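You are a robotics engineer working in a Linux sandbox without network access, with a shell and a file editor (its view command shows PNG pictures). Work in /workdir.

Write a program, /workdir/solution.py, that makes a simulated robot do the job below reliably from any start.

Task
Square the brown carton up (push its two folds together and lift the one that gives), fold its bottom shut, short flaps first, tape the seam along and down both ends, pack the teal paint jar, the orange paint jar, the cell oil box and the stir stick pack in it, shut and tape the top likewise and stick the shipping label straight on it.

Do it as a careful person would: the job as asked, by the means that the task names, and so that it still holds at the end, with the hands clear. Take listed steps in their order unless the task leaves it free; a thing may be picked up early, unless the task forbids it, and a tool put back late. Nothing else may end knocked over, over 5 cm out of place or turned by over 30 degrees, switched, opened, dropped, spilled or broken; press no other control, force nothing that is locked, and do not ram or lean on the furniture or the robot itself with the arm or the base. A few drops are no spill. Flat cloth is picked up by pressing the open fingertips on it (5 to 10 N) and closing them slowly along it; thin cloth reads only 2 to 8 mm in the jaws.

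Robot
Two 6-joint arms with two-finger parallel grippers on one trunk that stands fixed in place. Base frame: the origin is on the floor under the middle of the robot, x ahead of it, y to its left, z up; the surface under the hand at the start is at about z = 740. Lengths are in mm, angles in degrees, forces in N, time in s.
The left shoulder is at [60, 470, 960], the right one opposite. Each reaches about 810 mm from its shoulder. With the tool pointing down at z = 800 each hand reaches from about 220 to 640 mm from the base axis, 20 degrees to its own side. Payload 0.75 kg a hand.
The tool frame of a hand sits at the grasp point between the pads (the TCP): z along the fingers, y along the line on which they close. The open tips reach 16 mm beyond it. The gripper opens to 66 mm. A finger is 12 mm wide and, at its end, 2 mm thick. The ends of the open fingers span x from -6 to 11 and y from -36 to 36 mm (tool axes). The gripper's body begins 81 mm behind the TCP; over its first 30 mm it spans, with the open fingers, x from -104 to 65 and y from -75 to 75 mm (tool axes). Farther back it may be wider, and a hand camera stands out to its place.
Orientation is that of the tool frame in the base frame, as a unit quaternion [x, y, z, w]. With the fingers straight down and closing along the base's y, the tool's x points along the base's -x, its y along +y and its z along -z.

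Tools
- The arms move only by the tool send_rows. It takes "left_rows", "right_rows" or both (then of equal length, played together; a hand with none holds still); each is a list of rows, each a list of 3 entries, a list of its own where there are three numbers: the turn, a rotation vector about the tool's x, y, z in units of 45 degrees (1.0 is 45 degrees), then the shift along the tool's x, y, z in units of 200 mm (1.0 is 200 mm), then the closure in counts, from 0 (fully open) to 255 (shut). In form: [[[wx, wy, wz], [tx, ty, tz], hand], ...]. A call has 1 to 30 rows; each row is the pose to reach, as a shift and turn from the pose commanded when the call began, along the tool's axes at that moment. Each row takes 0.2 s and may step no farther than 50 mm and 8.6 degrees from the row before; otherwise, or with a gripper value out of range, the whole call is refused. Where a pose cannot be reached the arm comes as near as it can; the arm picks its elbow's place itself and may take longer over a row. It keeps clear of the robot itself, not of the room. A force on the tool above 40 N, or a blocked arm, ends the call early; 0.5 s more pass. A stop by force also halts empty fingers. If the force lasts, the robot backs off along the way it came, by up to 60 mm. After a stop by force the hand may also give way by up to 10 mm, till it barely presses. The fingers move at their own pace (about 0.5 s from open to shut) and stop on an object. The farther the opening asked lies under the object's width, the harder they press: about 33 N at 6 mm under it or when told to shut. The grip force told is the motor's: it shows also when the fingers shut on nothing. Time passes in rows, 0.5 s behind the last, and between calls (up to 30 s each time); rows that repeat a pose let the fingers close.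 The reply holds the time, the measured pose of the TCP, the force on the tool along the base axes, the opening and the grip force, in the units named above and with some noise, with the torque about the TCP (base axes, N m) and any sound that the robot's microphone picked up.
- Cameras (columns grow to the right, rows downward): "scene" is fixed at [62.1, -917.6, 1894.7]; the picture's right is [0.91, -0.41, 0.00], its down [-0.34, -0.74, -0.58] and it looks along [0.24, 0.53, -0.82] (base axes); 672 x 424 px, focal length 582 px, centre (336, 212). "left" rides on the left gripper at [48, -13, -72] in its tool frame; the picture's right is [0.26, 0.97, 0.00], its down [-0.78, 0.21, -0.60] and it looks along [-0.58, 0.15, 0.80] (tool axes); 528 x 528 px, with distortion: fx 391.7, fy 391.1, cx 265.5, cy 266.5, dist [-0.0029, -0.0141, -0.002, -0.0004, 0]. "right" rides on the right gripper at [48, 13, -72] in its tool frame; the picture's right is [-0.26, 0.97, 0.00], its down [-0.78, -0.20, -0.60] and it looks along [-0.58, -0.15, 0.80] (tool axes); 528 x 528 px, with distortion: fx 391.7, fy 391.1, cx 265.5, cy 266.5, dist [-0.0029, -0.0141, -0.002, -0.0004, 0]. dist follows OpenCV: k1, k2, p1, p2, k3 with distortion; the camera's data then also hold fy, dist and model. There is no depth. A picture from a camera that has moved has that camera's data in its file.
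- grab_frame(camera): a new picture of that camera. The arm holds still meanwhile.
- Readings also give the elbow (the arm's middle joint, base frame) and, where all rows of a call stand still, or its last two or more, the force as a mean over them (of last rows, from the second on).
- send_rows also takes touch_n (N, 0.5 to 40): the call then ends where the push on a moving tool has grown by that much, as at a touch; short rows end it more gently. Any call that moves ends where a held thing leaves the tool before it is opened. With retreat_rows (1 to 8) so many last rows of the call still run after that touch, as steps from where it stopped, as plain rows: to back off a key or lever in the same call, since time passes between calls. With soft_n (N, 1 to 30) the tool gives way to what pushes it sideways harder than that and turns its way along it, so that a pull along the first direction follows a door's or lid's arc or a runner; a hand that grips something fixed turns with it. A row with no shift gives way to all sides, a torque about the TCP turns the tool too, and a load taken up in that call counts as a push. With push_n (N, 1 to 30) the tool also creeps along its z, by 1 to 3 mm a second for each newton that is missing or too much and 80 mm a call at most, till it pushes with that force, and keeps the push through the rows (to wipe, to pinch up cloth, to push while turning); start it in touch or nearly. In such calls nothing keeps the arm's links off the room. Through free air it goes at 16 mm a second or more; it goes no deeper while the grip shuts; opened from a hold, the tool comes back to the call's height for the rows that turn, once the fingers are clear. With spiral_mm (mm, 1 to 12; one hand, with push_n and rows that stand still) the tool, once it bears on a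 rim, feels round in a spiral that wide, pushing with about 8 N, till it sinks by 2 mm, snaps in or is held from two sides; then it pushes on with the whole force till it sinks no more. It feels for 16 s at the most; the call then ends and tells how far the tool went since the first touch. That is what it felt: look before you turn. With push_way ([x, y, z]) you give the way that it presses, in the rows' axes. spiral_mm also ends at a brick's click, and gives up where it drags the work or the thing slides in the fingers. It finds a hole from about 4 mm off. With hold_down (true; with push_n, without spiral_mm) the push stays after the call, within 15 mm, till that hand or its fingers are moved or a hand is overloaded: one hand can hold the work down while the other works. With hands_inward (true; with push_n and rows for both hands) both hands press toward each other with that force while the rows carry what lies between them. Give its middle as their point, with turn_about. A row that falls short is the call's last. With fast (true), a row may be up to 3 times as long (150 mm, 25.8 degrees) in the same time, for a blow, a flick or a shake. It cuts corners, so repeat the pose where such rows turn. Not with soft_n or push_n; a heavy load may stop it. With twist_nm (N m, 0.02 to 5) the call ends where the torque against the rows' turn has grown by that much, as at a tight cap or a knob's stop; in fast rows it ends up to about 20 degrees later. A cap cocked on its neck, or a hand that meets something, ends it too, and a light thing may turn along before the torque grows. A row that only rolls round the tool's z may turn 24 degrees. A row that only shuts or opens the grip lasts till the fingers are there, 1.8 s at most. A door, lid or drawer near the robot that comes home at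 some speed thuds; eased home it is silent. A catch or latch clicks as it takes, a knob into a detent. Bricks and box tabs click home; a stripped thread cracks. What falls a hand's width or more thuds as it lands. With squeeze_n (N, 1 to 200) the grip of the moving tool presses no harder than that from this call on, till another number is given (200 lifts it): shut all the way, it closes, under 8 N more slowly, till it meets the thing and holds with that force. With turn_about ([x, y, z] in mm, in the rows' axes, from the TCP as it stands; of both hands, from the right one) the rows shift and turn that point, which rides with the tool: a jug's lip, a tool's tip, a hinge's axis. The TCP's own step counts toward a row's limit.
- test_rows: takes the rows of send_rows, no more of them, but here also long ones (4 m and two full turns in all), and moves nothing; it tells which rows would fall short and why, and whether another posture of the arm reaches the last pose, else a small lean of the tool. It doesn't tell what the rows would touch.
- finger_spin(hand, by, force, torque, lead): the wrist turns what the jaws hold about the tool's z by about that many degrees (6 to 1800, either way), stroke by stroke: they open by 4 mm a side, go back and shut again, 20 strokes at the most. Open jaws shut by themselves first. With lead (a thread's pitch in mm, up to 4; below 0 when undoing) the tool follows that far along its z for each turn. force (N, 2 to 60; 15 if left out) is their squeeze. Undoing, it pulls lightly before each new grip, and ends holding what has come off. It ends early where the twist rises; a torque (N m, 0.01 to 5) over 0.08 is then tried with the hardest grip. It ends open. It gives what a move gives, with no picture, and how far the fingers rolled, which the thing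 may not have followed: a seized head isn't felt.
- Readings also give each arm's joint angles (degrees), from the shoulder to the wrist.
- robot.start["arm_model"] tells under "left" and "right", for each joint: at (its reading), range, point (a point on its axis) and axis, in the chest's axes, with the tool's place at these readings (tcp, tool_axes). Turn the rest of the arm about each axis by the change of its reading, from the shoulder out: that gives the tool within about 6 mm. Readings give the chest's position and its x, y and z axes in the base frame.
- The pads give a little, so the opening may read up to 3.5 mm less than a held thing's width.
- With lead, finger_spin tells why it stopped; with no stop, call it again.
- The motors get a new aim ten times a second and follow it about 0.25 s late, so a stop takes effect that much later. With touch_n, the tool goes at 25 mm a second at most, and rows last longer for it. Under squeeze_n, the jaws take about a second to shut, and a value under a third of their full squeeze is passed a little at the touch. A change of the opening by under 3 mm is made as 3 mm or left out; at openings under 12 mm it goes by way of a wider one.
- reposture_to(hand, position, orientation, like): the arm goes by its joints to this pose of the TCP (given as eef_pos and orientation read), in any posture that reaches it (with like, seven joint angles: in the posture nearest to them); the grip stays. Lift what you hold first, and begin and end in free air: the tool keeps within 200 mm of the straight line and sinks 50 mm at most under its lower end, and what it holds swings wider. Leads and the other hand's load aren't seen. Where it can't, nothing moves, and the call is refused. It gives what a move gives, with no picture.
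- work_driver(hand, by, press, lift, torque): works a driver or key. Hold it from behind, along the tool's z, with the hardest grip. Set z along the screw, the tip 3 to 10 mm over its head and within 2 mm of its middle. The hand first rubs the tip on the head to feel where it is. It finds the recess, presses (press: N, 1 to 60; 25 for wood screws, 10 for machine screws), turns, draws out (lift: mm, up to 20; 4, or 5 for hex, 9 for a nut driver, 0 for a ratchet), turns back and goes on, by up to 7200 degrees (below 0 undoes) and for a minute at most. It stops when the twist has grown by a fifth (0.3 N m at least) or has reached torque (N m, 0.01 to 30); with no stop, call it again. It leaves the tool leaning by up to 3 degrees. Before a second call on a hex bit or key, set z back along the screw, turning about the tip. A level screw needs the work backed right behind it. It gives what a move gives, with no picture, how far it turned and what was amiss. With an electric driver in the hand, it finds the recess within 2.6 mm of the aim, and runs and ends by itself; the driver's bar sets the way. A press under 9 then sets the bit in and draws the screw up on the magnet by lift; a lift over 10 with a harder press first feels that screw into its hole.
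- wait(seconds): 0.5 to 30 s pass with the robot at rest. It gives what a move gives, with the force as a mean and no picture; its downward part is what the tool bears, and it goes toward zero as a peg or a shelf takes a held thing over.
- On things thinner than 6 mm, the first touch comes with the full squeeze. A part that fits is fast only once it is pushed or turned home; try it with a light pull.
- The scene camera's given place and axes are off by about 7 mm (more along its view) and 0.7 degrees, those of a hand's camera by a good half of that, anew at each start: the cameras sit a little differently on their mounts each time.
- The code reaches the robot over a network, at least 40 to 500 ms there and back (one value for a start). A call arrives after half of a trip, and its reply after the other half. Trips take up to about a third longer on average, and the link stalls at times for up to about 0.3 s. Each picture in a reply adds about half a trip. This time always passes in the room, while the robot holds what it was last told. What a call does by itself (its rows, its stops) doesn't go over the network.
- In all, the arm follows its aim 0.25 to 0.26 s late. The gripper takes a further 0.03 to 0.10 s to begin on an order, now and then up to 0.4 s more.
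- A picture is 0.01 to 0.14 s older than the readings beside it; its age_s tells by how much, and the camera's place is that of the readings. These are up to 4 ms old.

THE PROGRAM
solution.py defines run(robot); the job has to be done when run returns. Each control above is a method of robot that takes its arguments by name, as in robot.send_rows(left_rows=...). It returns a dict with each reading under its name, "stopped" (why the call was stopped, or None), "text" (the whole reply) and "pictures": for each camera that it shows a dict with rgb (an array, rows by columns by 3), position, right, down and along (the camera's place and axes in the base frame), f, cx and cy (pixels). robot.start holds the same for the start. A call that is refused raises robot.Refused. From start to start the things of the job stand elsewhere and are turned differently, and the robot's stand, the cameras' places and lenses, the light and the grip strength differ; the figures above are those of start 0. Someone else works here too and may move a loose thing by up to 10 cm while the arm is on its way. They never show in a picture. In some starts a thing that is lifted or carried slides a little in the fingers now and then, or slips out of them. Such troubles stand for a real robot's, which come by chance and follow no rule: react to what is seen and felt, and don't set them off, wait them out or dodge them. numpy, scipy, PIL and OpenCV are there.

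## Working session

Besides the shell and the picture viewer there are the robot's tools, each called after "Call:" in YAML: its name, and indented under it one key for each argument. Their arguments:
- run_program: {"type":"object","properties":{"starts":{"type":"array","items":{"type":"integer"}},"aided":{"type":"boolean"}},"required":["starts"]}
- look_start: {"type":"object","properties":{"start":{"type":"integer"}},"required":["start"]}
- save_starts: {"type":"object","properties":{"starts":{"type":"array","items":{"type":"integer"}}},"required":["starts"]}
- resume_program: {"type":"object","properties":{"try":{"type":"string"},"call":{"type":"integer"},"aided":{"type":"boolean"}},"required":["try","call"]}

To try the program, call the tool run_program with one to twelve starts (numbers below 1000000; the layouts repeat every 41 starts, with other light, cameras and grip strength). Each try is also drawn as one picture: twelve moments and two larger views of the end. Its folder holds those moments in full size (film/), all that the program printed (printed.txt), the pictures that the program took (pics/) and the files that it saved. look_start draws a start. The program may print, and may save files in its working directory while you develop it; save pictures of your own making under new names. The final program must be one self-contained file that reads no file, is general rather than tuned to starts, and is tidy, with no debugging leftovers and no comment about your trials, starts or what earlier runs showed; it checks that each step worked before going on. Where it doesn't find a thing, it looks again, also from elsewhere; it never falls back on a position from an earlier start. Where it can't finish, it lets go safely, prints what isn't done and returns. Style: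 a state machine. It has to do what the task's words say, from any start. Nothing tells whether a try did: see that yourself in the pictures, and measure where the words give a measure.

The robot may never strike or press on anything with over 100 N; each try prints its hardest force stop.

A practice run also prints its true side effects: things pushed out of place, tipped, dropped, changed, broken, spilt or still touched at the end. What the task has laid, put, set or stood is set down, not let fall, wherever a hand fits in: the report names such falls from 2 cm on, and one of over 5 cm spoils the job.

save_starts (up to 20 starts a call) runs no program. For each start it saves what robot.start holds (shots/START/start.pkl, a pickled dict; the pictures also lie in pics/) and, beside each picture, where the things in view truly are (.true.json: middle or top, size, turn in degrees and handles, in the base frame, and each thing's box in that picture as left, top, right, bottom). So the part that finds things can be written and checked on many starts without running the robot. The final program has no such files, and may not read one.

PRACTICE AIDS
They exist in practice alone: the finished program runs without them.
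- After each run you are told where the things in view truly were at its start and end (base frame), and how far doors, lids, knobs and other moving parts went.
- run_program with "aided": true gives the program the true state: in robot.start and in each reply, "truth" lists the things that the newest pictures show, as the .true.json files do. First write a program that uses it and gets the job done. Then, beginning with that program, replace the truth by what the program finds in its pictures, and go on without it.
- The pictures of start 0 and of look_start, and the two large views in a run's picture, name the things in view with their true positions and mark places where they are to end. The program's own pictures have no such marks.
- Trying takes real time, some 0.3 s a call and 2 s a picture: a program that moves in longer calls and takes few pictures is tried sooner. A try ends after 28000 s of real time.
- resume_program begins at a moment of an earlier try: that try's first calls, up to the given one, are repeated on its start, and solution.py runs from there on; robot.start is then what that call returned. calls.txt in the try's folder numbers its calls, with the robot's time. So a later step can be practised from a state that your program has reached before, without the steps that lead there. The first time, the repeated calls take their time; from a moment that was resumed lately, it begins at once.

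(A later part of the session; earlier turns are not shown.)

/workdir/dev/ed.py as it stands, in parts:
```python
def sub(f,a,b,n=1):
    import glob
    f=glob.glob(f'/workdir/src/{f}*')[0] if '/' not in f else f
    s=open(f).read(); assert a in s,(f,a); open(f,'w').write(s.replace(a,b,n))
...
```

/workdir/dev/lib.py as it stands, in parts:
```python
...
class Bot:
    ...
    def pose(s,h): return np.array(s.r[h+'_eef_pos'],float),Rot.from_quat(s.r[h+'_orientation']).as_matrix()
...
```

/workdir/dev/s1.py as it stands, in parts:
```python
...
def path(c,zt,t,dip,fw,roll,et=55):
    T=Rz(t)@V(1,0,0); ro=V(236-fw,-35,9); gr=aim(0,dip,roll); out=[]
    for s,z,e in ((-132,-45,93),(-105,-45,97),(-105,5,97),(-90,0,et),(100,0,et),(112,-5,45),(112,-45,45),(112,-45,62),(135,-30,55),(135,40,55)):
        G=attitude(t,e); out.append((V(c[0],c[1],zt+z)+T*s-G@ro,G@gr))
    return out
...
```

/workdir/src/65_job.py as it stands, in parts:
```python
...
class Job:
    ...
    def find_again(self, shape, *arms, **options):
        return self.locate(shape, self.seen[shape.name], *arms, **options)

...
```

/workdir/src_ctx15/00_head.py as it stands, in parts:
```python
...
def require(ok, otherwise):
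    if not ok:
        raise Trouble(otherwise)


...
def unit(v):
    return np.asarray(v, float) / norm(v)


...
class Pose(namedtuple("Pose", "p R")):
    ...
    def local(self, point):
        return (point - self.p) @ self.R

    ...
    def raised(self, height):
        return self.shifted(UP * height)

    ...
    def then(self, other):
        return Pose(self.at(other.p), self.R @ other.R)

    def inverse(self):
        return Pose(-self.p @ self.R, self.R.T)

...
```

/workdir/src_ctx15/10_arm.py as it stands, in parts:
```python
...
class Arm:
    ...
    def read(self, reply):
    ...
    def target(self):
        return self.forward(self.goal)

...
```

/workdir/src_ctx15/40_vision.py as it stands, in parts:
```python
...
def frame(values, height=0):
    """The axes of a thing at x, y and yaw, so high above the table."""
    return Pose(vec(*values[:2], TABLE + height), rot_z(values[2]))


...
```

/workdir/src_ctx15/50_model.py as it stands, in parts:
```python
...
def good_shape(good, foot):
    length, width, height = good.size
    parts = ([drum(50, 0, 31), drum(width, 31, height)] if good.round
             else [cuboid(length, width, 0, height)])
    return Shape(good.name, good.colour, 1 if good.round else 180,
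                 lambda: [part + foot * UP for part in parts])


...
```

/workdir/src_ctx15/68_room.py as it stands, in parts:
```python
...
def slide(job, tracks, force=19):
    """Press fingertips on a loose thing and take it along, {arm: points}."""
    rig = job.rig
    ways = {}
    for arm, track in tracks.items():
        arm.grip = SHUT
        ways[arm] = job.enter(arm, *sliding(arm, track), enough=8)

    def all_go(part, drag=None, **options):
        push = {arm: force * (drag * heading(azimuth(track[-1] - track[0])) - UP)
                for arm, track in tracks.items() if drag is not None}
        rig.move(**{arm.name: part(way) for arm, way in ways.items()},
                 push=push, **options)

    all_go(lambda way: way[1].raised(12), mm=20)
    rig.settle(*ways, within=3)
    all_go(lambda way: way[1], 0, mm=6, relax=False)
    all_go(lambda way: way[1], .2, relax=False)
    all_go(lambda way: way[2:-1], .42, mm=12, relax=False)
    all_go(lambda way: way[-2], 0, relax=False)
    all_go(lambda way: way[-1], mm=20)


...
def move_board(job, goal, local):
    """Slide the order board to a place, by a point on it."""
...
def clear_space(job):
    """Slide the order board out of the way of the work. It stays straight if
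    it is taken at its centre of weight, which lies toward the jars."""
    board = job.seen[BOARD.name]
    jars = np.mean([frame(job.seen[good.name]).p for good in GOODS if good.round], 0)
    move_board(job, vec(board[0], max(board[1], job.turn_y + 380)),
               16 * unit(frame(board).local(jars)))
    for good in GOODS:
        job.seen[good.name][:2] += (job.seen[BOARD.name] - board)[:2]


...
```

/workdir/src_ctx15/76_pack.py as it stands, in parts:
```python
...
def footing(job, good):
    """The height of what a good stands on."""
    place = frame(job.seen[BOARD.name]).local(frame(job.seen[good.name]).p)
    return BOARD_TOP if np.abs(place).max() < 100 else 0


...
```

View /workdir/dev/a.png

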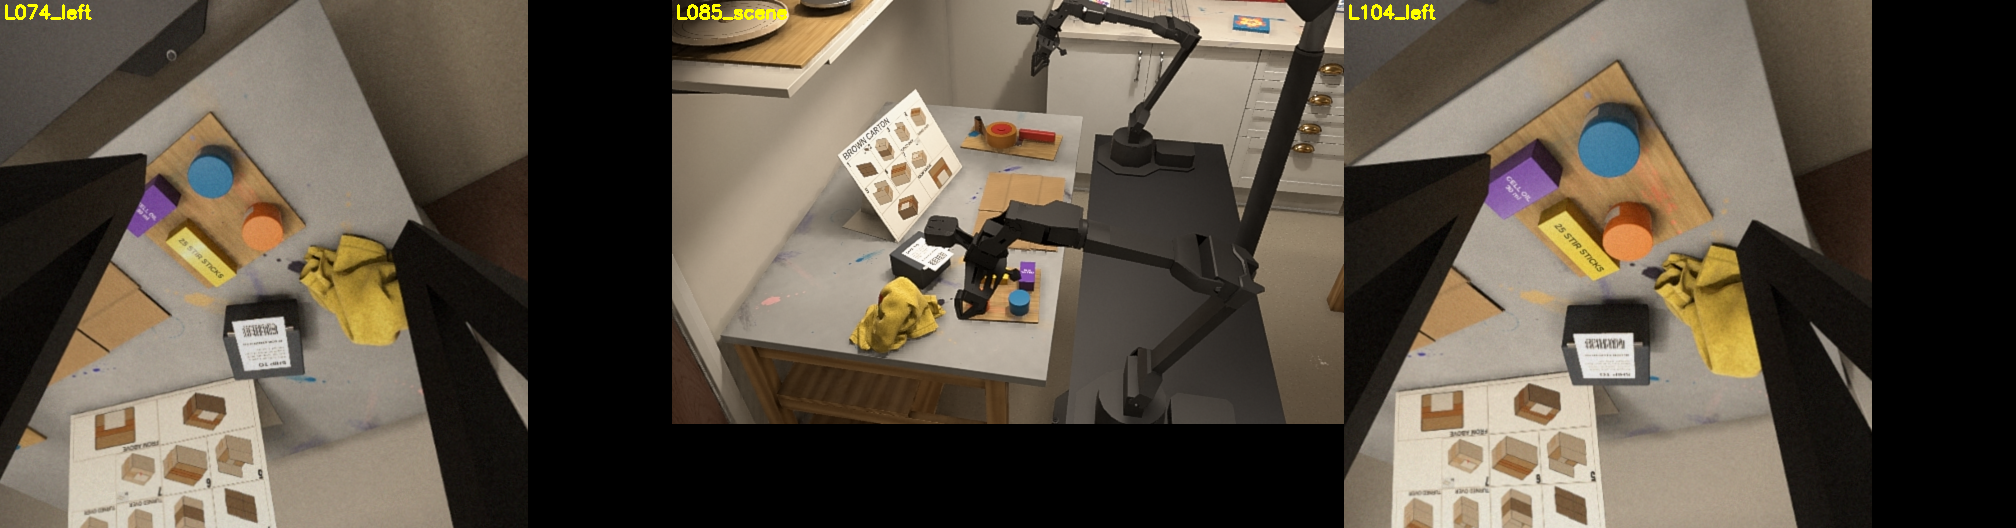

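```bash
cd /workdir; grep -n "settle(\|\.reach(" src/*.py; cat src/76_pack.py
```

```text
src/20_rig.py:124:    def settle(self, *arms, within=1.8, tries=1, gain=.9):
src/20_rig.py:136:        self.settle(arm)
src/68_room.py:32:    rig.settle(*ways, within=3)
src/70_erect.py:42:    rig.reach(arm, pose.raised(10), mm=25)
src/70_erect.py:61:    rig.reach(right, beside, mm=10)
src/70_erect.py:77:    rig.reach(left, stop.raised(8), mm=25)
src/72_flaps.py:24:    rig.reach(left, poses[1])
src/72_flaps.py:37:    rig.settle(left)
src/72_flaps.py:66:    rig.reach(right, inside(box, RIGHT, -28, 52, -50))
src/72_flaps.py:116:    rig.settle(right)
src/72_flaps.py:140:    rig.reach(right, way[-1].raised(-.85 * lift), mm=12)
src/72_flaps.py:181:                rig.settle(arm, gain=.5)
src/72_flaps.py:193:    rig.settle(left, right)
src/74_tape.py:44:    rig.reach(right, poses[1], mm=20)
src/74_tape.py:106:    rig.reach(left, way[1:3], mm=15)
src/74_tape.py:121:    rig.settle(left)
src/74_tape.py:130:    rig.reach(right, poses(grip, READY[1:]), mm=14)
src/76_pack.py:60:    rig.settle(left, right)
src/76_pack.py:107:    rig.reach(arm, poses[0].raised(45), mm=20)
src/76_pack.py:126:    rig.settle(arm)
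src/78_label.py:66:    rig.reach(arm, poses[1], mm=15)
src/78_label.py:71:    rig.reach(arm, laying(job.box, pinch)[0], mm=20)
src/78_label.py:84:        rig.reach(arm, laying(job.box, pinch)[0], mm=20)


# ---------------------------------------------------------------- packing

def roll_over(job):
    """Carry the carton to its stand between the fingertips of both hands, which
    press on its end walls, and roll it over there."""
    place_box(job, spot_for(job), 40, 10)
    rig, left, right, box = job.rig, job.left, job.right, job.box
    place = stand_for(job, ON_BOTTOM, job.turn_y)
    depth, gap, seam = 69, 44, place.seam
    steep, flat = 64, 11        # in between, the tips' corners do not grip
    start = box.at(0, 0, -depth)
    low, high, end = (vec(*place.centre[:2], z)
                      for z in (start[2], TABLE + 155, TABLE + depth))

    def hand(arm, twist, centre, seam, dip, roll=0, out=0):
        az = seam if arm is right else seam + 180
        middle = centre - (HALF_LONG - 1 + out) * heading(az)
        level = tips_at(middle, aim(az, 0, twist + arm.side * roll))
        return level.turned(aim(az, dip) @ aim(az, 0).T,
                            middle + (gap / 2 + 1) * UP)

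    def course(sense):
        return ([(start + up * UP, box.seam, steep, 0, 16) for up in (70, 0)]
                + [(start + up * UP, box.seam, steep) for up in (0, 14)]
                + [((start + low) / 2 + 14 * UP, (box.seam + seam) / 2, steep),
                   (low + 10 * UP, seam, 55), (low, seam, 45), (low, seam, flat)]
                + [(high, seam, 0, sense * roll) for roll in (0, 60, 120, 180)]
                + [(end + up * UP, seam, flat, 180) for up in (12, -2)])

    def easiest(arm, sense):
        return max([(margin, twist) for twist in (90, -90)
                    for margin, _ in branches(arm, [
                        hand(arm, twist, *key) for key in course(sense)])],
                   default=(-1, 90))

    rated = {sense: [easiest(arm, sense) for arm in rig.arms]
             for sense in (1, -1)}
    sense = max(rated, key=lambda sense: min(rated[sense]))
    keys = course(sense)

    def both(*keys):
        return [[hand(arm, twist, *key) for key in keys]
                for arm, (_, twist) in zip(rig.arms, rated[sense])]

    def squeeze(key, force=10, mm=12):
        inward = force * heading(key[1])
        rig.move(*both(key), relax=False, push={left: -inward, right: inward},
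                 mm=mm, deg=5)
        require(norm(left.pose.p - right.pose.p)
                > norm(left.target.p - right.target.p) - 13,
                "the carton slipped from between the hands")

    left.grip = right.grip = closure(gap)
    for arm, poses in zip(rig.arms, both(*keys)):
        job.enter(arm, poses)
    job.confirm_box(left, right)
    rig.move(*both(keys[1]), mm=20)
    rig.settle(left, right)
    squeeze(keys[2], force=3, mm=5)
    for key in keys[2:-2]:
        squeeze(key)
    job.flaps = ALL_UP
    job.stands(place)
    for key in keys[-2:]:
        squeeze(key)
    rig.move(*both((end, seam, flat, 180, 8)), mm=5)
    rig.move(*both((end + 40 * UP, seam, 20, 180, 14),
                   (end + 130 * UP, seam, 25, 180, 35)))


def turn_over(job):
    if job.box.top == ON_FLAPS:
        roll_over(job)
    require(max(job.find_box()) < 20, "the carton does not stand open")


def holding(good, foot, axes):
    """The pose with the fingertips well below the top of a good."""
    depth = min(20, good.size[2] - 10)
    middle = foot + (good.size[2] - depth / 2) * UP
    return tips_at(middle - depth / 2 * axes[:, 2] / axes[2, 2], axes)


def sides(good, thing):
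    """The azimuths in which the fingers can point to take a good."""
    if good.round:
        return range(5, 360, 30)
    return azimuth(thing.R[:, 0]) + vec(0, 180)


def footing(job, good):
    """The height of what a good stands on."""
    place = frame(job.seen[BOARD.name]).local(frame(job.seen[good.name]).p)
    return BOARD_TOP if np.abs(place).max() < 100 else 0


def pick(job, arm, good, ways):
    """Take a good. ways(its pose) gives the options, each a list of poses from
    above the grasp on; the chosen one is returned."""
    rig, foot = job.rig, footing(job, good)
    shape = good_shape(good, foot)
    thing = frame(job.find_again(shape, arm, distance=300), foot)
    arm.grip = closure(good.size[1] + 18)
    poses, above = job.enter(arm, *ways(thing))[1:], arm.goal
    rig.reach(arm, poses[0].raised(45), mm=20)
    seen = frame(job.confirm(shape, arm, within=8), foot)
    poses[0] = poses[0].shifted(seen.p - thing.p)
    require(rig.track(**{arm.name: [poses[0].raised(up) for up in (28, 14, 0)]},
                      limit=20), f"the fingers met the {good.name}")
    job.grasp(arm, above, squeeze_n=14)
    check_grip(arm, good.name, good.size[1])
    arm.carry(1, outline=[(x * good.size[0], 0, 45) for x in (-.5, .5)])
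    return poses


def bring(job, arm, good, way, mm=20):
    job.rig.go(arm, way, mm=mm)
    check_grip(arm, good.name, good.size[1])


def release(job, arm, good, place):
    rig = job.rig
    bring(job, arm, good, place.raised(22), mm=12)
    rig.settle(arm)
    rig.track(**{arm.name: [place.raised(10)]})
    rig.go(arm, place, mm=5, relax=False)
    arm.carry()
    del job.taken[arm]
    rig.grip(arm, closure(good.size[1] + 9), squeeze_n=200)
    rig.go(arm, place.raised(30), mm=10, relax=False)


def crowding(job, good, box):
    """How much room the hand lacks between a good and the carton."""
    return max(0, RELAY - (frame(job.seen[good.name]).p - box.centre) @ box.along)


def pass_on(job, good):
    """The left hand sets a good down beside the carton."""
    left, box = job.left, job.box
    relay = box.at(RELAY, 0, TABLE - box.top)

    def ways(thing):
        require(crowding(job, good, box) < 20,
                f"the {good.name} is too close to the carton")
        return [[grasp.raised(90), grasp, grasp.raised(55), put.raised(63), put]
                for dip in (80, 70, 90, 60) for roll in (0, 180)
                for az in sides(good, thing)
                for grasp in [holding(good, thing.p, aim(az, dip, roll))]
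                for put in [holding(good, relay, box.aim(-90, dip, roll))]]

    poses = pick(job, left, good, ways)
    bring(job, left, good, poses[1], mm=12)
    bring(job, left, good, poses[2])
    release(job, left, good, poses[3])
    job.seen[good.name] = vec(*relay[:2], box.seam - 90)
    job.rig.go(left, poses[3].shifted(40 * box.along + 110 * UP))
    job.park(left)


def stow(job, good):
    """The right hand puts a good from beside the carton into it."""
    right, box = job.right, job.box
    s, n, height = good.place
    facing, high = -90 * np.sign(n), 246 - good.size[2]
    put = holding(good, box.at(s, n, TABLE + height - box.top),
                  rot_z(box.seam + facing) @ rot_y(FITTING_DIP - good.dip)
                  @ rot_x(max(0, s / 3.5)) @ aim(0, good.dip))
    over = put.shifted((high - height) * UP - (s * box.along + n * box.across) / 3)

    def ways(thing):
        az = min(sides(good, thing),
                 key=lambda az: abs(wrap(az - box.seam + 90)))
        grasp = holding(good, thing.p + good.ahead * heading(az), aim(az, good.dip))
        lifted = Pose(grasp.p + high * UP, aim(az, FITTING_DIP))
        between = Pose((lifted.p + over.p) / 2, box.aim(facing / 2 - 45, FITTING_DIP))
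        return [[lifted, grasp, lifted, between, over, put.raised(75), put]]

    poses = pick(job, right, good, ways)
    bring(job, right, good, poses[0].raised(20), mm=8)
    bring(job, right, good, poses[1:4])
    bring(job, right, good, poses[4], mm=14)
    release(job, right, good, put)
    job.rig.go(right, over)


def pack(job, good):
    job.find_again(good_shape(good, footing(job, good)), job.left, distance=300)
    stand = stand_for(job, ON_BOTTOM)
    x, y, top = stand.at(-crowding(job, good, stand), 0, 0)
    place_box(job, Box(x, y, stand.seam, top), 18, 12)
    pass_on(job, good)
    stow(job, good)
```

```bash
cd /workdir; cat src/70_erect.py src/72_flaps.py src/74_tape.py
```

```text
# ---------------------------------------------------------------- erecting

PUSH_LINE = -18         # off the flat carton's middle, away from the label feeder


def stand_for(job, top, y=STAND_Y):
    """Where the carton stands to be packed and have its short flaps folded."""
    return Box(max(job.spot[0] - 10, 360), y, 95, top)


def spot_for(job):
    """Where the carton stands to be shut, taped and labelled."""
    return Box(*job.spot[:2], SEAM, job.box.top)


def approach(fold, outward, axes):
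    return [tips_at(fold + 10 * outward + up * UP, axes) for up in (100, 0)]


def blocking_ways(left, values):
    """The left hand's options to hold against the flat carton's left fold."""
    flat = frame(values)
    fold, (along, deep, _) = flat.at((-FLAT_HALF[0], PUSH_LINE, 0)), flat.R.T
    radial = azimuth(fold - left.shoulder)
    return [approach(fold, -along, axes)
            + [tips_at(fold + 70 * along + 150 * UP, turn(-28 * deep) @ axes)]
            for share in (0, .25)
            for axes in [aim(values[2] + share * (radial - values[2]), 64, -90)]]


def pushing_ways(values):
    """The right hand's options to push and lift the right fold."""
    flat = frame(values)
    fold, (along, deep, _) = flat.at((FLAT_HALF[0], PUSH_LINE, 0)), flat.R.T
    return [approach(fold, along, axes) + [tips_at(fold - 150 * (along - UP), axes)]
            for roll in (0, 180) for dip in (88, 78, 68)
            for axes in [turn(24 * deep) @ aim(values[2] + 90, dip, roll)]]


def feel_table(rig, arm, pose):
    """A pose, moved up or down to where the fingertips touch the table."""
    rig.reach(arm, pose.raised(10), mm=25)
    rig.go(arm, pose.raised(6), relax=False)
    friction = arm.force[2]
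    for height in np.arange(3, -11, -1.5):
        rig.go(arm, pose.raised(height), relax=False)
        if arm.force[2] > friction + 6:
            return pose.raised(arm.tips[2] - TABLE)
    raise Trouble("the fingers do not find the table")


def press_folds(rig, poses, force, down=0, **options):
    """Push the hands toward each other. Returns their distance."""
    rig.move(*poses, push={rig.left: force - down * UP, rig.right: -force}, **options)
    return norm(rig.left.tips - rig.right.tips)


def bear_on_fold(rig, beside, inward):
    """Bring the right fingertips against the fold, and keep their height."""
    right = rig.right
    rig.reach(right, beside, mm=10)
    for _ in range(4):
        rig.go(right, beside.shifted(12 * inward), mm=6, relax=False,
               push={right: .5 * inward})
        if abs(right.pose.p[2] - beside.p[2]) < .6:
            break
        rig.learn(right, .7)
    return right.target


def start_fold(rig, stop, beside, along):
    """Push the flat carton against the left fingertips, which stand on the
    table, and lift its right fold until it gives. There is a lever only if the
    right ones bear at the height of the crease."""
    left, right = rig.arms
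    beside = feel_table(rig, right, beside)
    rig.reach(left, stop.raised(8), mm=25)
    rig.go(left, stop, mm=5, push={left: -3 * UP})
    stop = stop.shifted(12 * along)
    rig.go(left, stop, mm=6, relax=False)
    for height in (8.7, 10, 7, 2.5):
        bearing = bear_on_fold(rig, beside.raised(height), -along)
        span = press_folds(rig, (stop, bearing), 9 * along, 8, relax=False)
        for force, lift in ((14, 10), (17, 22), (19, 36), (20, 48), (20, 62)):
            if press_folds(rig, (stop, bearing.raised(lift)), force * along, 8,
                           relax=False) < span - 5.5:
                require(right.tips[2] > TABLE + 25, "a finger slipped over its fold")
                return
        for force in (9, 0):
            press_folds(rig, (stop, bearing), force * along, 8, mm=15)
    raise Trouble("the fold did not give")


def open_carton(job):
    """Push the two folds together and lift the right one, which gives. Then
    fold the tube far past square, since it springs back."""
    rig, left, right = job.rig, job.left, job.right
    values = job.seen[FLAT.name]
    flat = frame(values)
    u, deep, _ = flat.R.T
    left.grip = right.grip = SHUT
    blocking = job.enter(left, *blocking_ways(left, values))
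    pushing = job.enter(right, *pushing_ways(values))
    job.confirm(FLAT, left, right, None)
    start_fold(rig, blocking[1], pushing[1], u)
    hinge = left.tips + (LONG + 2) * u + UP
    holding = left.target
    below = 2

    def corners(angle, tilt):
        """Both tips at the folds, the tube opened and rolled by two angles."""
        low = hinge + (LONG + 2) * (sin(tilt) * UP - cos(tilt) * u) - UP
        high = (hinge + (SHORT * cos(angle - tilt) + 3) * u
                + (SHORT * sin(angle - tilt) - below) * UP)
        return (tips_at(low, turn(-.6 * tilt * deep) @ holding.R),
                tips_at(high, pushing[1].R))

    for angle, force in ((32, 11), (46, 7.5), (60, 6), (72, 6)):
        press_folds(rig, (holding, corners(angle, 0)[1]), force * u, 4, mm=12)
        out, up = (right.tips - hinge) @ np.c_[u, UP]
        if angle > 40:
            below = 2 + np.clip(np.sqrt(SHORT ** 2 - (out - 3) ** 2) - up, 0, 20)
    for angle, tilt, force in ((80, 7, 7), (92, 18, 7), (106, 29, 7),
                               (120, 38, 7), (134, 47, 8),
                               (115, 33, 5), (95, 15, 2), (80, 2, 0)):
        press_folds(rig, corners(angle, tilt), force * u, mm=12)
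    back = right.target.shifted(65 * u)
    rig.move(holding.backed(15), back, mm=15)
    rig.move(blocking[0], back.raised(50))
    job.heaps = [(flat.at((-60, 0, SHORT)), 170)]
    skew = job.locate(LYING, (*values, 78), left, right, distance=480)[3]
    require(skew > 55, "the carton has sunk flat again")


def stand_carton(job):
    """Take the lying tube by its upper near flap and hang it bottom up."""
    rig, left, right = job.rig, job.left, job.right
    values = job.find_again(LYING, left, right, distance=480)
    flat, (yaw, skew) = frame(values), values[2:]
    deep = flat.R[:, 1]
    job.park(left)
    edge = flat.at((SHORT * (cos(skew) - .5), -FLAT_HALF[1], SHORT * sin(skew) + 5))
    stand = stand_for(job, ON_FLAPS)
    hang = stand.at(0, 84, 113)

    def way(roll):
        axes = aim(yaw + 90, 32, roll)
        bite = Pose(edge + 30 * deep + 8 * UP, axes)
        return [Pose(edge - 20 * deep + 150 * UP, axes),
                Pose(edge - 20 * deep + 35 * UP, axes), bite,
                bite.raised(125), Pose(hang + vec(-100, 0, 20), aim(5, 45, roll)),
                Pose(hang + vec(-50, 0, 25), aim(5, 70, roll)),
                Pose(hang, aim(5, 96, roll))]

    right.grip = OPEN
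    poses = job.enter(right, way(-90), way(90))
    job.confirm(LYING, right, None)
    rig.go(right, poses[1:3], mm=12)
    right.grip = SHUT
    rig.go(right, poses[2].raised(25), mm=8)
    check_grip(right, "carton", CARD)
    rig.go(right, poses[3], mm=15)
    check_grip(right, "carton", CARD)
    rig.go(right, poses[4:], mm=15, deg=4)
    set_down(job, stand)


def set_down(job, box):
    """Stand the carton that hangs from its far flap on a place."""
    rig, right = job.rig, job.right
    axes = min((box.aim(-90, 90, roll) for roll in (-90, 90)),
               key=lambda axes: norm(rotvec(axes.T @ right.target.R)))
    down = tips_at(box.at(0, 77, FLAP - 29), axes)
    rig.go(right, [down.raised(15), down], mm=15)
    rig.grip(right, closure(30))
    rig.go(right, down.raised(60))
    job.stands(box)


def left_strokes(box):
    """The left hand's options to fold the left short flap. Its open jaws, close
    to the side that is held, keep the tube square."""
    def way(roll):
        def stroke(angles, radius, n):
            return [tips_at(box.on_short(LEFT, angle, radius, n),
                            box.aim(180, 32 + angle / 11, roll))
                    for angle in angles]

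        return (stroke([-55], 85, 40)
                + stroke((-20, -4, 10, 23, 36, 49, 60), 58, 40)
                + stroke([5], 58, 40)
                + stroke((5, 35, 55, 75, 93, 110, 70), 43, 0)
                + [stroke([70], 43, 0)[0].backed(80)])

    return way(180), way(0)


def push_left_short(job):
    """Fold the left short flap while the right hand holds the far flap."""
    rig, left = job.rig, job.left
    left.grip = closure(36)
    poses = job.enter(left, *left_strokes(job.box))
    rig.reach(left, poses[1])
    rig.track(left=poses[2:8], limit=22)
    rig.go(left, poses[8:10], mm=20)
    rig.track(left=poses[10:-2], limit=22)
    rig.go(left, poses[-2:], mm=20)


def hand_over(job):
    """The left hand takes the near flap; the right one lets its flap go."""
    rig, left, right, box = job.rig, job.left, job.right, job.box
    vice = job.enter(left, *[
        [pose.backed(70), pose] for roll in (180, 0)
        for pose in [tips_at(box.at(77, -77, 42), box.aim(180, 27, roll))]])
    rig.settle(left)
    rig.go(left, vice[1], mm=14)
    rig.grip(left, SHUT, push={left: -UP})
    check_grip(left, "flap", CARD)
    rig.grip(right, closure(30))
    rig.go(right, Pose(right.target.p + 72 * UP - 8 * box.across,
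                       turn(8 * box.along) @ right.target.R))


def inside(box, end, inset, h, n=14, lean=0):
    """The pose with the fingertips so far from an end wall, between the long
    flaps, and leaning toward that wall."""
    return tips_at(box.at(end * (LONG / 2 - inset), n, h),
                   turn(lean * end * box.across) @ box.aim(-90, 80))


def push_right_short(job):
    """Fold the right short flap. The fingertip slides outward on it, since a
    drag toward the hinge would pull the tube askew and jam the flap."""
    rig, left, right, box = job.rig, job.left, job.right, job.box

    def stroke(angles, n, radius=58):
        return [tips_at(box.on_short(RIGHT, angle, radius, n), box.aim(-90, 80))
                for angle in angles]

    right.grip = SHUT
    job.enter(right, [inside(box, RIGHT, -35, 100, -50),
                      inside(box, RIGHT, -30, 50, -50),
                      inside(box, LEFT, 12, -45, lean=14)])
    rig.reach(right, inside(box, RIGHT, -28, 52, -50))
    rig.track([left.target], stroke((-5, 15, 33, 50, 60), -50))
    rig.go(right, stroke([5], -50) + stroke([5], 14), mm=20)
    rig.track([left.target], stroke((35, 55, 72), 14, 53) + stroke([88], 14)
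              + stroke((104, 80), 14, 62))


def crease(job, end):
    """Press a short flap deep into the carton, so that it stays flat; farther
    while the carton is an open tube, which gives way."""
    rig, left, right, box = job.rig, job.left, job.right, job.box
    last = 5 if box.top == ON_FLAPS else 12
    rig.go(right, inside(box, end, 36, 0), mm=15)
    rig.track([left.target], [inside(box, end, inset, h, lean=14) for inset, h in (
        (34, -17), (28, -29), (20, -37), (14, -41), (last + 2, -42), (last, -42),
        (last, -42))], limit=25)
    inset = LONG / 2 - end * (right.tips - box.centre) @ box.along
    rig.go(right, [inside(box, end, 36, -25), inside(box, end, 55, 55)], mm=20)
    require(inset < 18, "a short flap does not go in far enough")


def fold_shorts(job):
    """Fold both short flaps while a long flap is held, and take the carton to
    the place where it is taped."""
    rig, right = job.rig, job.right
    place_box(job, stand_for(job, job.box.top), 40, 14)
    if ease(job.left, *left_strokes(job.box)) < 6:
        place_box(job, stand_for(job, job.box.top, STAND_Y + 25), 15, 5)
    take_flap(job, FAR)
    push_left_short(job)
    hand_over(job)
    job.flaps = max(job.flaps, (0, 0, 55, 0))
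    job.find_box(right)
    push_right_short(job)
    job.flaps = SHORTS_DOWN
    crease(job, RIGHT)
    rig.go(right, inside(job.box, LEFT, 36, 55))
    crease(job, LEFT)
    rig.go(right, inside(job.box, RIGHT, 80, 100))
    take_flap(job, NEAR, check=False)
    leave_vice(job)
    carry(job, spot_for(job))


def take_flap(job, side, check=True):
    rig, right, box = job.rig, job.right, job.box
    right.grip = closure(40)
    pinch = job.enter(right, *[
        [tips_at(box.at(0, 77 * side, FLAP + up), box.aim(-90, 90, roll))
         for up in (20, -50)] for roll in (90, -90)])
    rig.settle(right)
    if check:
        job.confirm_box(job.left)
    rig.go(right, pinch[1], mm=15)
    rig.grip(right, SHUT)
    check_grip(right, "flap", CARD)


def leave_vice(job):
    rig, left = job.rig, job.left
    rig.grip(left, closure(30))
    rig.go(left, [left.target.backed(55), left.target.backed(75).raised(50)])
    job.park(left)


def carry(job, box):
    """Move the carton to a place by the flap in the right hand, and let go."""
    rig, right, old = job.rig, job.right, job.box
    lift = 22 if box.top == ON_FLAPS else 0
    start = right.target.raised(lift)
    way = [start.turned(rot_z(share * (box.seam - old.seam)), old.centre)
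           .shifted(share * (box.centre - old.centre))
           for share in np.linspace(0, 1, 5)]
    rig.go(right, way, mm=14, deg=5)
    rig.reach(right, way[-1].raised(-.85 * lift), mm=12)
    rig.grip(right, closure(30))
    rig.go(right, right.target.raised(75))
    job.stands(box)


def place_box(job, place, mm, deg):
    """See that the carton stands at a place, and hardly farther from the left
    arm. Returns its flaps' angles."""
    for _ in range(4):
        flaps, box = job.find_box(), job.box
        off = box.centre - place.centre
        if norm(off) < mm and off[1] > -16 and abs(box.seam - place.seam) < deg:
            return flaps
        if flaps[0] < 20:
            take_flap(job, NEAR)
            carry(job, place)
        else:
            slide_box(job, place)
    raise Trouble("the carton cannot be brought to its place")


def fold_longs(job):
    """Fold the far long flap against the right hand, then the near one while
    the left hand bears down on the far one."""
    place_box(job, spot_for(job), 25, 8)
    rig, left, right, box = job.rig, job.left, job.right, job.box

    def stroke(side, axes):
        poses = [tips_at(box.on_long(side, angle, radius, 10), axes)
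                 for angle, radius in ((-28, 56), (42, 63), (58, 55), (88, 50))]
        return [poses[0].backed(70), *poses, poses[-1].backed(100)]

    def fold(arm, side, poses):
        """Push level until the crease has yielded, and only then down."""
        def behind():
            return side * (arm.pose.p - arm.target.p) @ box.across

        rig.go(arm, poses[2], mm=10, push={arm: -4.5 * side * box.across})
        for _ in range(5):
            if behind() > 8:
                rig.settle(arm, gain=.5)
        require(behind() < 12, "a long flap does not give")
        rig.go(arm, poses[3:-1], mm=7, push={arm: -10 * UP})

    left.grip = right.grip = SHUT
    near = job.enter(right, *[stroke(NEAR, box.aim(az, 50, roll))
                              for az in (-60, -90) for roll in (0, 180)])
    far = job.enter(left, *[stroke(FAR, box.aim(az, 49, roll))
                            for az in (115, 135, 150) for roll in (-90, 90)])
    job.confirm_box(left, right)
    rig.move(far[1], near[1], mm=20)
    rig.go(right, tips_at(box.on_long(NEAR, 8, 36, 10), near[0].R), mm=10)
    rig.settle(left, right)
    fold(left, FAR, far)
    rig.move(far[-2], push={left: -20 * UP - 4 * box.across})
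    rig.go(right, near[1], mm=10)
    fold(right, NEAR, near)
    rig.move(far[-2], push={left: -10 * UP})
    rig.move(far[-1], near[-1], mm=15)
    job.flaps = SPRUNG
    require(min(job.find_box()) > 35, "a long flap has not stayed down")


# ---------------------------------------------------------------- taping

ROLL, ROLLER = vec(131, 26, 0), vec(236, -35, 0)    # from the handle's middle
HANDLE = 24
BITE = vec(40, 0, -4)
GRIP = Pose(vec(39, 0, -6), aim(0, 37, 180))    # once the gun has drooped
GUN_OUTLINE = [(x, y, z) for z in (-29, 29) for x, y in (
    (248, -35), (236, -47), (189, 25), (173, 64), (134, 80), (95, 64))]
ROLL_AND_STRIP = (drum(108, -24, 24) + ROLL, np.vstack([
    drum(24, -24, 24) + ROLLER, cuboid(1, 1, -24, 24) + (160, 20, 0)]))

# The roller's way: s, h, the handle's slope, how far the gun yields in the
# grip, the lean of the surface's normal toward the left end, and the force.
READY = ((-165, 50, 90), (-165, 10, 90), (-150, -40, 93), (-136, -64, 93))
NEAR_END = ((-120, -66, 93, 1, -90, 1), (-119, -62, 93, 6.5, -90, 6),
            (-119, -44, 93, 6.5, -90, 6), (-119, -26, 93, 6.5, -90, 6),
            (-119, -10, 93, 6.5, -90, 6), (-121, -8, 92, 1, -90, 0),
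            (-120, 8, 87, 1, -90, 0), (-112, 18, 80, 1, 0, 0),
            (-96, 17, 75, 1, 0, 0), (-94, 10, 74, 1, 0, 13),
            (-79, 10, 70, 1, 0, 13), (-55, 10, 66, 2, 0, 13))
ALONG = ((-25, 10, 66, 2, 0, 13), (10, 10, 65, 2, 0, 13), (45, 10, 63, 2, 0, 13),
         (75, 10, 60, 3, 0, 12), (100, 10, 57, 3, 0, 12))
FAR_END = ((102, 15, 55, 0, 0, 0), (122, 13, 51, 0, 0, 0),
           (128, 2, 48, 0, 0, 0), (126, -12, 45, 0, 0, 0),
           (119, -13, 42, -2, 90, 1), (119, -13, 41, -5.5, 90, 6),
           (119, -30, 41, -5.5, 90, 6), (119, -46, 41, -5.5, 90, 6),
           (119, -63, 41, -5.5, 90, 6))
CUT = ((119, -64, 52, -5.5, 90, 5), (122, -64, 60, -5.5, 90, 5))
AWAY = ((148, -60, 64), (142, 45, 72), (-60, 70, 68))


def take_gun(job):
    """Lift the gun in a light grip, so that it droops until its handle bears
    against the palm, and only then hold it fast."""
    rig, right = job.rig, job.right
    gun = frame(job.find_again(GUN, right, distance=360), HANDLE_HEIGHT)
    right.grip = OPEN
    poses = job.enter(right, *[
        [bite.raised(110), bite.raised(22), bite]
        for off in (0, 5, -5, 10, -10)
        for bite in [gun.then(Pose(BITE, aim(off, 55, 180)))]], enough=5)
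    job.confirm(GUN, right)
    above = right.goal
    rig.reach(right, poses[1], mm=20)
    rig.track(right=[poses[2].raised(8), poses[2]])
    job.grasp(right, above, squeeze_n=16)
    right.carry(4.3, GRIP.local(vec(115, 10, 0)), GRIP.local(vec(*GUN_OUTLINE)))
    rig.go(right, poses[0], mm=12)
    rig.grip(right, SHUT, squeeze_n=200)
    check_grip(right, GUN.name, HANDLE)


def sight_gun(job):
    """The right hand's pose in the gun's axes, as the left camera sees it."""
    def grip(tilt, x, z):
        return Pose(GRIP.p + (x, 0, z), rot_y(tilt) @ GRIP.R)

    def parts(*slip):
        gun = job.right.pose.raised(-TABLE).then(grip(*slip).inverse())
        return list(map(gun.at, ROLL_AND_STRIP))

    shape = Shape("tape", TAPE, 360, parts, play=(2, 2, .01))
    views = [job.rig.look(job.left)]
    quality, values = best_of(fit(shape, (0, 0, 0, tilt, 0, 0), views, 35, 99)
                              for tilt in (0, -5, 4))
    require(quality > .35 and abs(values[3]) < 9, "the gun sits badly in the hand")
    return grip(*values[3:])


def rolling(box, grip, s, h, slope, lag=0):
    """The hand's pose that has the roller over the seam and the handle rising
    ahead by a slope, when the gun yields in the grip by the angle lag."""
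    def axes(angle):
        down = -cos(angle) * box.along - sin(angle) * UP
        return np.c_[down, np.cross(down, box.across), -box.across]

    return Pose(box.at(s, 0, h) - axes(slope) @ (ROLLER - grip.p),
                axes(slope + lag) @ grip.R)


def roll_along(job, grip, way):
    rig, right, box = job.rig, job.right, job.box
    right.pusher = grip.local(ROLLER)
    for *key, lean, force in way:
        normal = sin(lean) * box.along + cos(lean) * UP
        rig.play(rig.plan(None, rolling(box, grip, *key), 6, 2.5),
                 push={right: -force * normal})
        require(right.lag < 25, "the gun is caught")
        rig.learn(right, .35)


def seam_holds(box):
    """The left hand's options to press both long flaps down with open jaws, and
    then to make room for the gun and press on the far one."""
    return [[tips_at(box.at(62, n, h), box.aim(180, dip)) for n, h in (
        (0, 85), (0, 55), (0, 42), (0, 30), (0, 18), (0, 9), (0, 4),
        (0, 34), (75, 39))]
        + [tips_at(box.at(15, 54, h), box.aim(115, 49, roll)) for h in (30, -1)]
        for dip in (42, 34) for roll in (-90, 90)]


def hold_beside(job, way):
    rig, left = job.rig, job.left
    rig.go(left, way[0], mm=8)
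    left.grip = SHUT
    rig.reach(left, way[1:3], mm=15)
    rig.go(left, way[3], mm=8, relax=False)
    rig.move(way[3], push={left: -15 * UP}, relax=False)


def lay_tape(job):
    """Run the gun up the right end, along the seam and down the left end."""
    rig, left, right, box = job.rig, job.left, job.right, job.box

    def poses(grip, way):
        return [rolling(box, grip, *key[:4]) for key in way]

    whole = READY + NEAR_END + ALONG + FAR_END + AWAY
    left.grip = OPEN
    hold = job.enter(left, *seam_holds(box))
    rig.settle(left)
    job.enter(right, poses(GRIP, whole))
    check_grip(right, GUN.name, HANDLE)
    grip = sight_gun(job)
    require(right.follow(right.goal, poses(grip, whole)),
            "the gun sits badly in the hand")
    job.confirm_box(left)
    rig.track(left=hold[1:7])
    rig.move(hold[6], push={left: -20 * UP}, relax=False)
    rig.reach(right, poses(grip, READY[1:]), mm=14)
    roll_along(job, grip, NEAR_END)
    hold_beside(job, hold[7:])
    roll_along(job, grip, ALONG + FAR_END)
    rig.heard.clear()
    for key in CUT:
        if "snap" not in "".join(rig.heard):
            roll_along(job, grip, [key])
    rig.go(right, poses(grip, AWAY), mm=15)
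    rig.go(left, left.target.backed(70))


def shows_tape(view, box, s, h):
    """Tape is redder than the card on both sides of it."""
    red, green, _ = sample(view.rgb, view.pixels(np.array([
        [box.at(s, middle + n, h) for n in range(-9, 10, 2)]
        for middle in (0, -50, 50)]))).mean(1).T + 1
    return red[0] / green[0] > 1.045 * max(red[1:] / green[1:])


def check_tape(job):
    job.find_box()
    box = job.box
    for arm, end in ((job.left, LEFT), (job.right, RIGHT)):
        view = job.watch(arm, box.at(end * HALF_LONG, 0, 0), 280,
                         *azimuth(-end * box.along) - vec(0, 20, 40))
        require(all(shows_tape(view, box, end * s, 0) for s in range(5, 96, 15)),
                "the tape does not cover the seam")
        require(all(shows_tape(view, box, end * HALF_LONG, h) for h in (-14, -36)),
                "the tape does not reach down both ends")


def tape(job):
    """Tape the seam along and down both ends."""
    place_box(job, spot_for(job), 25, 6)
    take_gun(job)
    lay_tape(job)
    job.put_back(job.right)
    check_tape(job)
    job.flaps = ALL_DOWN
```

```bash
cd /workdir; for r in runs/13[36]_* runs/12[0-9]_*; do [ -f $r/log.txt ] || continue; awk -v R=$r '/^== tape/{f=1} /tape g/{f=0} /^== (turn|stick)/{f=0} f&&/ g0/{print R, $0}' $r/log.txt; done | cut -c1-170 | head -40
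```

```text
runs/123_start107 #408 l [251 17 1019] e[-1 2 0] F[-5 11 -4] g0 W92 B:92,93,90,90 T:0,-,-,2
runs/123_start107 #409 r [357 -108 1043] e[-4 2 24] F[-12 -18 12] g0 W92 B:92,93,90,90 T:0,-,-,2
runs/123_start107 #411 r [357 -109 1041] e[-3 2 22] F[-9 -13 16] g0 W92 B:92,93,90,90 T:0,-,-,2
runs/123_start107 #412 l [253 15 932] e[2 0 1] F[0 -2 4] g0 r [361 -113 931] e[1 -3 0] F[2 1 4] g0 W92 B:92,93,90,90
runs/123_start107 #413 l [253 17 921] e[2 3 2] F[1 -2 20] g0 r [361 -113 921] e[0 -3 2] F[2 1 19] g0 W92 B:92,93,90,90
runs/123_start107 #414 l [253 17 921] e[2 2 2] F[0 -1 18] g0 r [361 -113 921] e[1 -3 2] F[-6 -4 17] g0 W92 B:92,93,90,90
runs/123_start107 #415 l [315 -53 921] e[3 -1 2] F[-6 8 8] g0 r [409 -192 921] e[2 -4 2] F[5 10 7] g0 W92 B:92,93,90,90
runs/123_start107 #416 l [315 -53 921] e[2 -1 2] F[2 -3 12] g0 r [409 -192 921] e[1 -4 2] F[2 1 6] g0 W92 B:92,93,90,90
runs/123_start107 #417 l [314 -51 1021] e[1 1 2] F[-7 14 -5] g0 r [405 -189 1018] e[-3 0 0] F[0 -1 -6] g0 W92 B:92,93,90,90
```

```bash
cd /workdir; cp -r src src_ctx16; cat dev/ed.py; python3 - <<'P'
import sys; sys.path.insert(0,'/workdir/dev')
def sub(f,a,b):
    p='/workdir/src/'+f; s=open(p).read(); assert s.count(a)==1,(f,a,s.count(a)); open(p,'w').write(s.replace(a,b))
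sub('68_room.py','''    all_go(lambda way: way[1].raised(12), mm=20)
''','''    all_go(lambda way: way[1].raised(12), mm=20)
    require(all(arm.pose.p[2] < arm.target.p[2] + 9 for arm in ways),
            "something is in the way of the fingers")
''')
sub('68_room.py','''    it is taken at its centre of weight, which lies toward the jars."""
    board = job.seen[BOARD.name]
    jars = np.mean([frame(job.seen[good.name]).p for good in GOODS if good.round], 0)
    move_board(job, vec(board[0], max(board[1], job.turn_y + 380)),
               16 * unit(frame(board).local(jars)))
    for good in GOODS:
''','''    it is taken near its centre of weight, which lies toward the jars."""
    board = job.find_again(BOARD, job.left)
    places = {good: frame(board).inverse().then(find_good(job, good)) for good in GOODS}
    centre = 16 * unit(sum(places[good].p for good in GOODS if good.round))

    def room(point, good):
        length, width, _ = good.size
        along, across, _ = np.abs(places[good].local(point))
        return np.hypot(max(0, along - (length - width) / 2), across) - width / 2

    def cost(point):
        return norm(point - centre) - 9 * min(30, *(room(point, g) for g in GOODS))

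    move_board(job, vec(board[0], max(board[1], job.turn_y + 380)),
               min(product(range(-80, 81, 8), range(-80, 81, 8), [0]), key=cost))
    for good in GOODS:
''')
sub('76_pack.py','''def pick(job, arm, good, ways):''','''def find_good(job, good):
    shape = good_shape(good, footing(job, good))
    return frame(job.find_again(shape, job.left, distance=300))


def pick(job, arm, good, ways):''')
sub('76_pack.py','''    job.find_again(good_shape(good, footing(job, good)), job.left, distance=300)
    stand =''','''    find_good(job, good)
    stand =''')
P
sed -n '/== tape top/,/== stick label/p' runs/136_start127/log.txt | grep -n -E 'TROUBLE|sight|gun|==|loc' | cut -c1-220; dev/l.sh 136_start127 822 841 | cut -c1-150
```

```text
def sub(f,a,b,n=1):
    import glob
    f=glob.glob(f'/workdir/src/{f}*')[0] if '/' not in f else f
    s=open(f).read(); assert a in s,(f,a); open(f,'w').write(s.replace(a,b,n))
def put(f,name,text):
    "replace the top-level def/class `name` (or method 'Class.name') by text"
    import glob,ast
    f=glob.glob(f'/workdir/src/{f}*')[0] if '/' not in f else f
    s=open(f).read(); body=ast.parse(s).body
    for part in name.split('.'):
        node=[n for n in body if getattr(n,'name',None)==part][0]; body=node.body
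    L=s.split('\n'); a=min([node.lineno]+[d.lineno for d in node.decorator_list])-1; b=node.end_lineno
    if not text.strip():
        while b<len(L)-1 and not L[b].strip(): b+=1
    open(f,'w').write('\n'.join(L[:a]+(text.strip('\n').split('\n') if text.strip() else [])+L[b:]))
1:== tape top @801
4:  loc #808 carton q79,68 [402 -113 141 -2 51 53]  W90 B:-,89,-,- T:92,93,53,48
6:  loc #811 tape g q91 [405 -612 19] d[2 1 1] 
18:   sight 824 q58,59,58 tilt 0.8 [-19 0 -1] roller [-164 -3 30] true  roller[-166 -1 53] e90 turn[-0.9  0.2] bite[
37:! TROUBLE 840 tape top: the gun is caught ['74:166', '74:131', '74:88', '00:25']
51:== tape top @853
54:  loc #858 carton q60,73 [403 -112 141 -2 88 87]  W90 T:92,93,90,90
56:  loc #861 tape g q91 [405 -614 19] d[2 1 0] 
71:   sight 877 q58,60,59 tilt 2.2 [-21 0 -2] roller [-164 -9 28] true  roller[-165 -7 52] e90 turn[-2.3 -0.1] bite[
89:! TROUBLE 893 tape top: the gun is caught ['74:166', '74:131', '74:88', '00:25']
103:== tape top @906
106:  loc #911 carton q60,74 [403 -112 141 -2 88 88]  W90 T:92,93,90,90
108:  loc #914 tape g q90 [407 -614 20] d[3 1 1] 
123:   sight 930 q60,51,59 tilt 2.2 [5 0 0] roller [-164 -7 54] true  roller[-166 -6 51] e90 turn[-1.7  0.5] bite[
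153:   gun 953  roller[-57 1 8] e67 turn[-2.   1.4] bite[40 1 -5] F[-2 -1 6] g21.7 W90 T:-,93,90,90
182:   gun 972  roller[121 3 -68] e42 turn[-1.9 -6. ] bite[39 -1 -5] F[7 0 0] g22.8 W90 T:-,93,90,90
195:  loc #987 carton q66,72 [402 -107 143 -2 87 87]  W90 T:93,93,90,90
198:== stick label @990
#823 r [568 -228 1079] e[1 -1 -1] F[-11 -3 -8] g22
#827 l [353 -73 904] e[-1 1 3] F[1 -1 3] g66
#828 l [354 -74 891] e[0 0 3] F[1 -2 3] g66
#829 l [352 -77 880] e[-2 -3 4] F[0 -2 5] g66
#830 l [353 -76 869] e[0 -2 4] F[0 -1 7] g66
#831 l [354 -77 860] e[0 -3 5] F[0 -3 8] g66
#832 l [354 -76 855] e[0 -2 4] F[0 -1 11] g66
#833 l [354 -73 851] e[0 1 1] F[-1 4 26] g66
#834 r [553 -216 980] e[-1 -2 -4] F[14 4 -5] g22
#835 r [553 -213 983] e[-1 1 0] F[4 0 -8] g22
#836 r [542 -205 981] e[0 -2 -1] F[14 4 -4] g22
#837 r [538 -200 987] e[-2 2 1] F[-4 -6 -6] g23
#838 r [540 -201 1004] e[0 1 0] F[8 -2 -10] g23
#839 r [538 -197 1029] e[-2 5 7] F[6 -1 -5] g23
#840 r [525 -179 1038] e[-15 23 0] F[1 2 -9] g22
#841 l [354 -73 851] e[0 1 1] F[1 -2 6] g66
```

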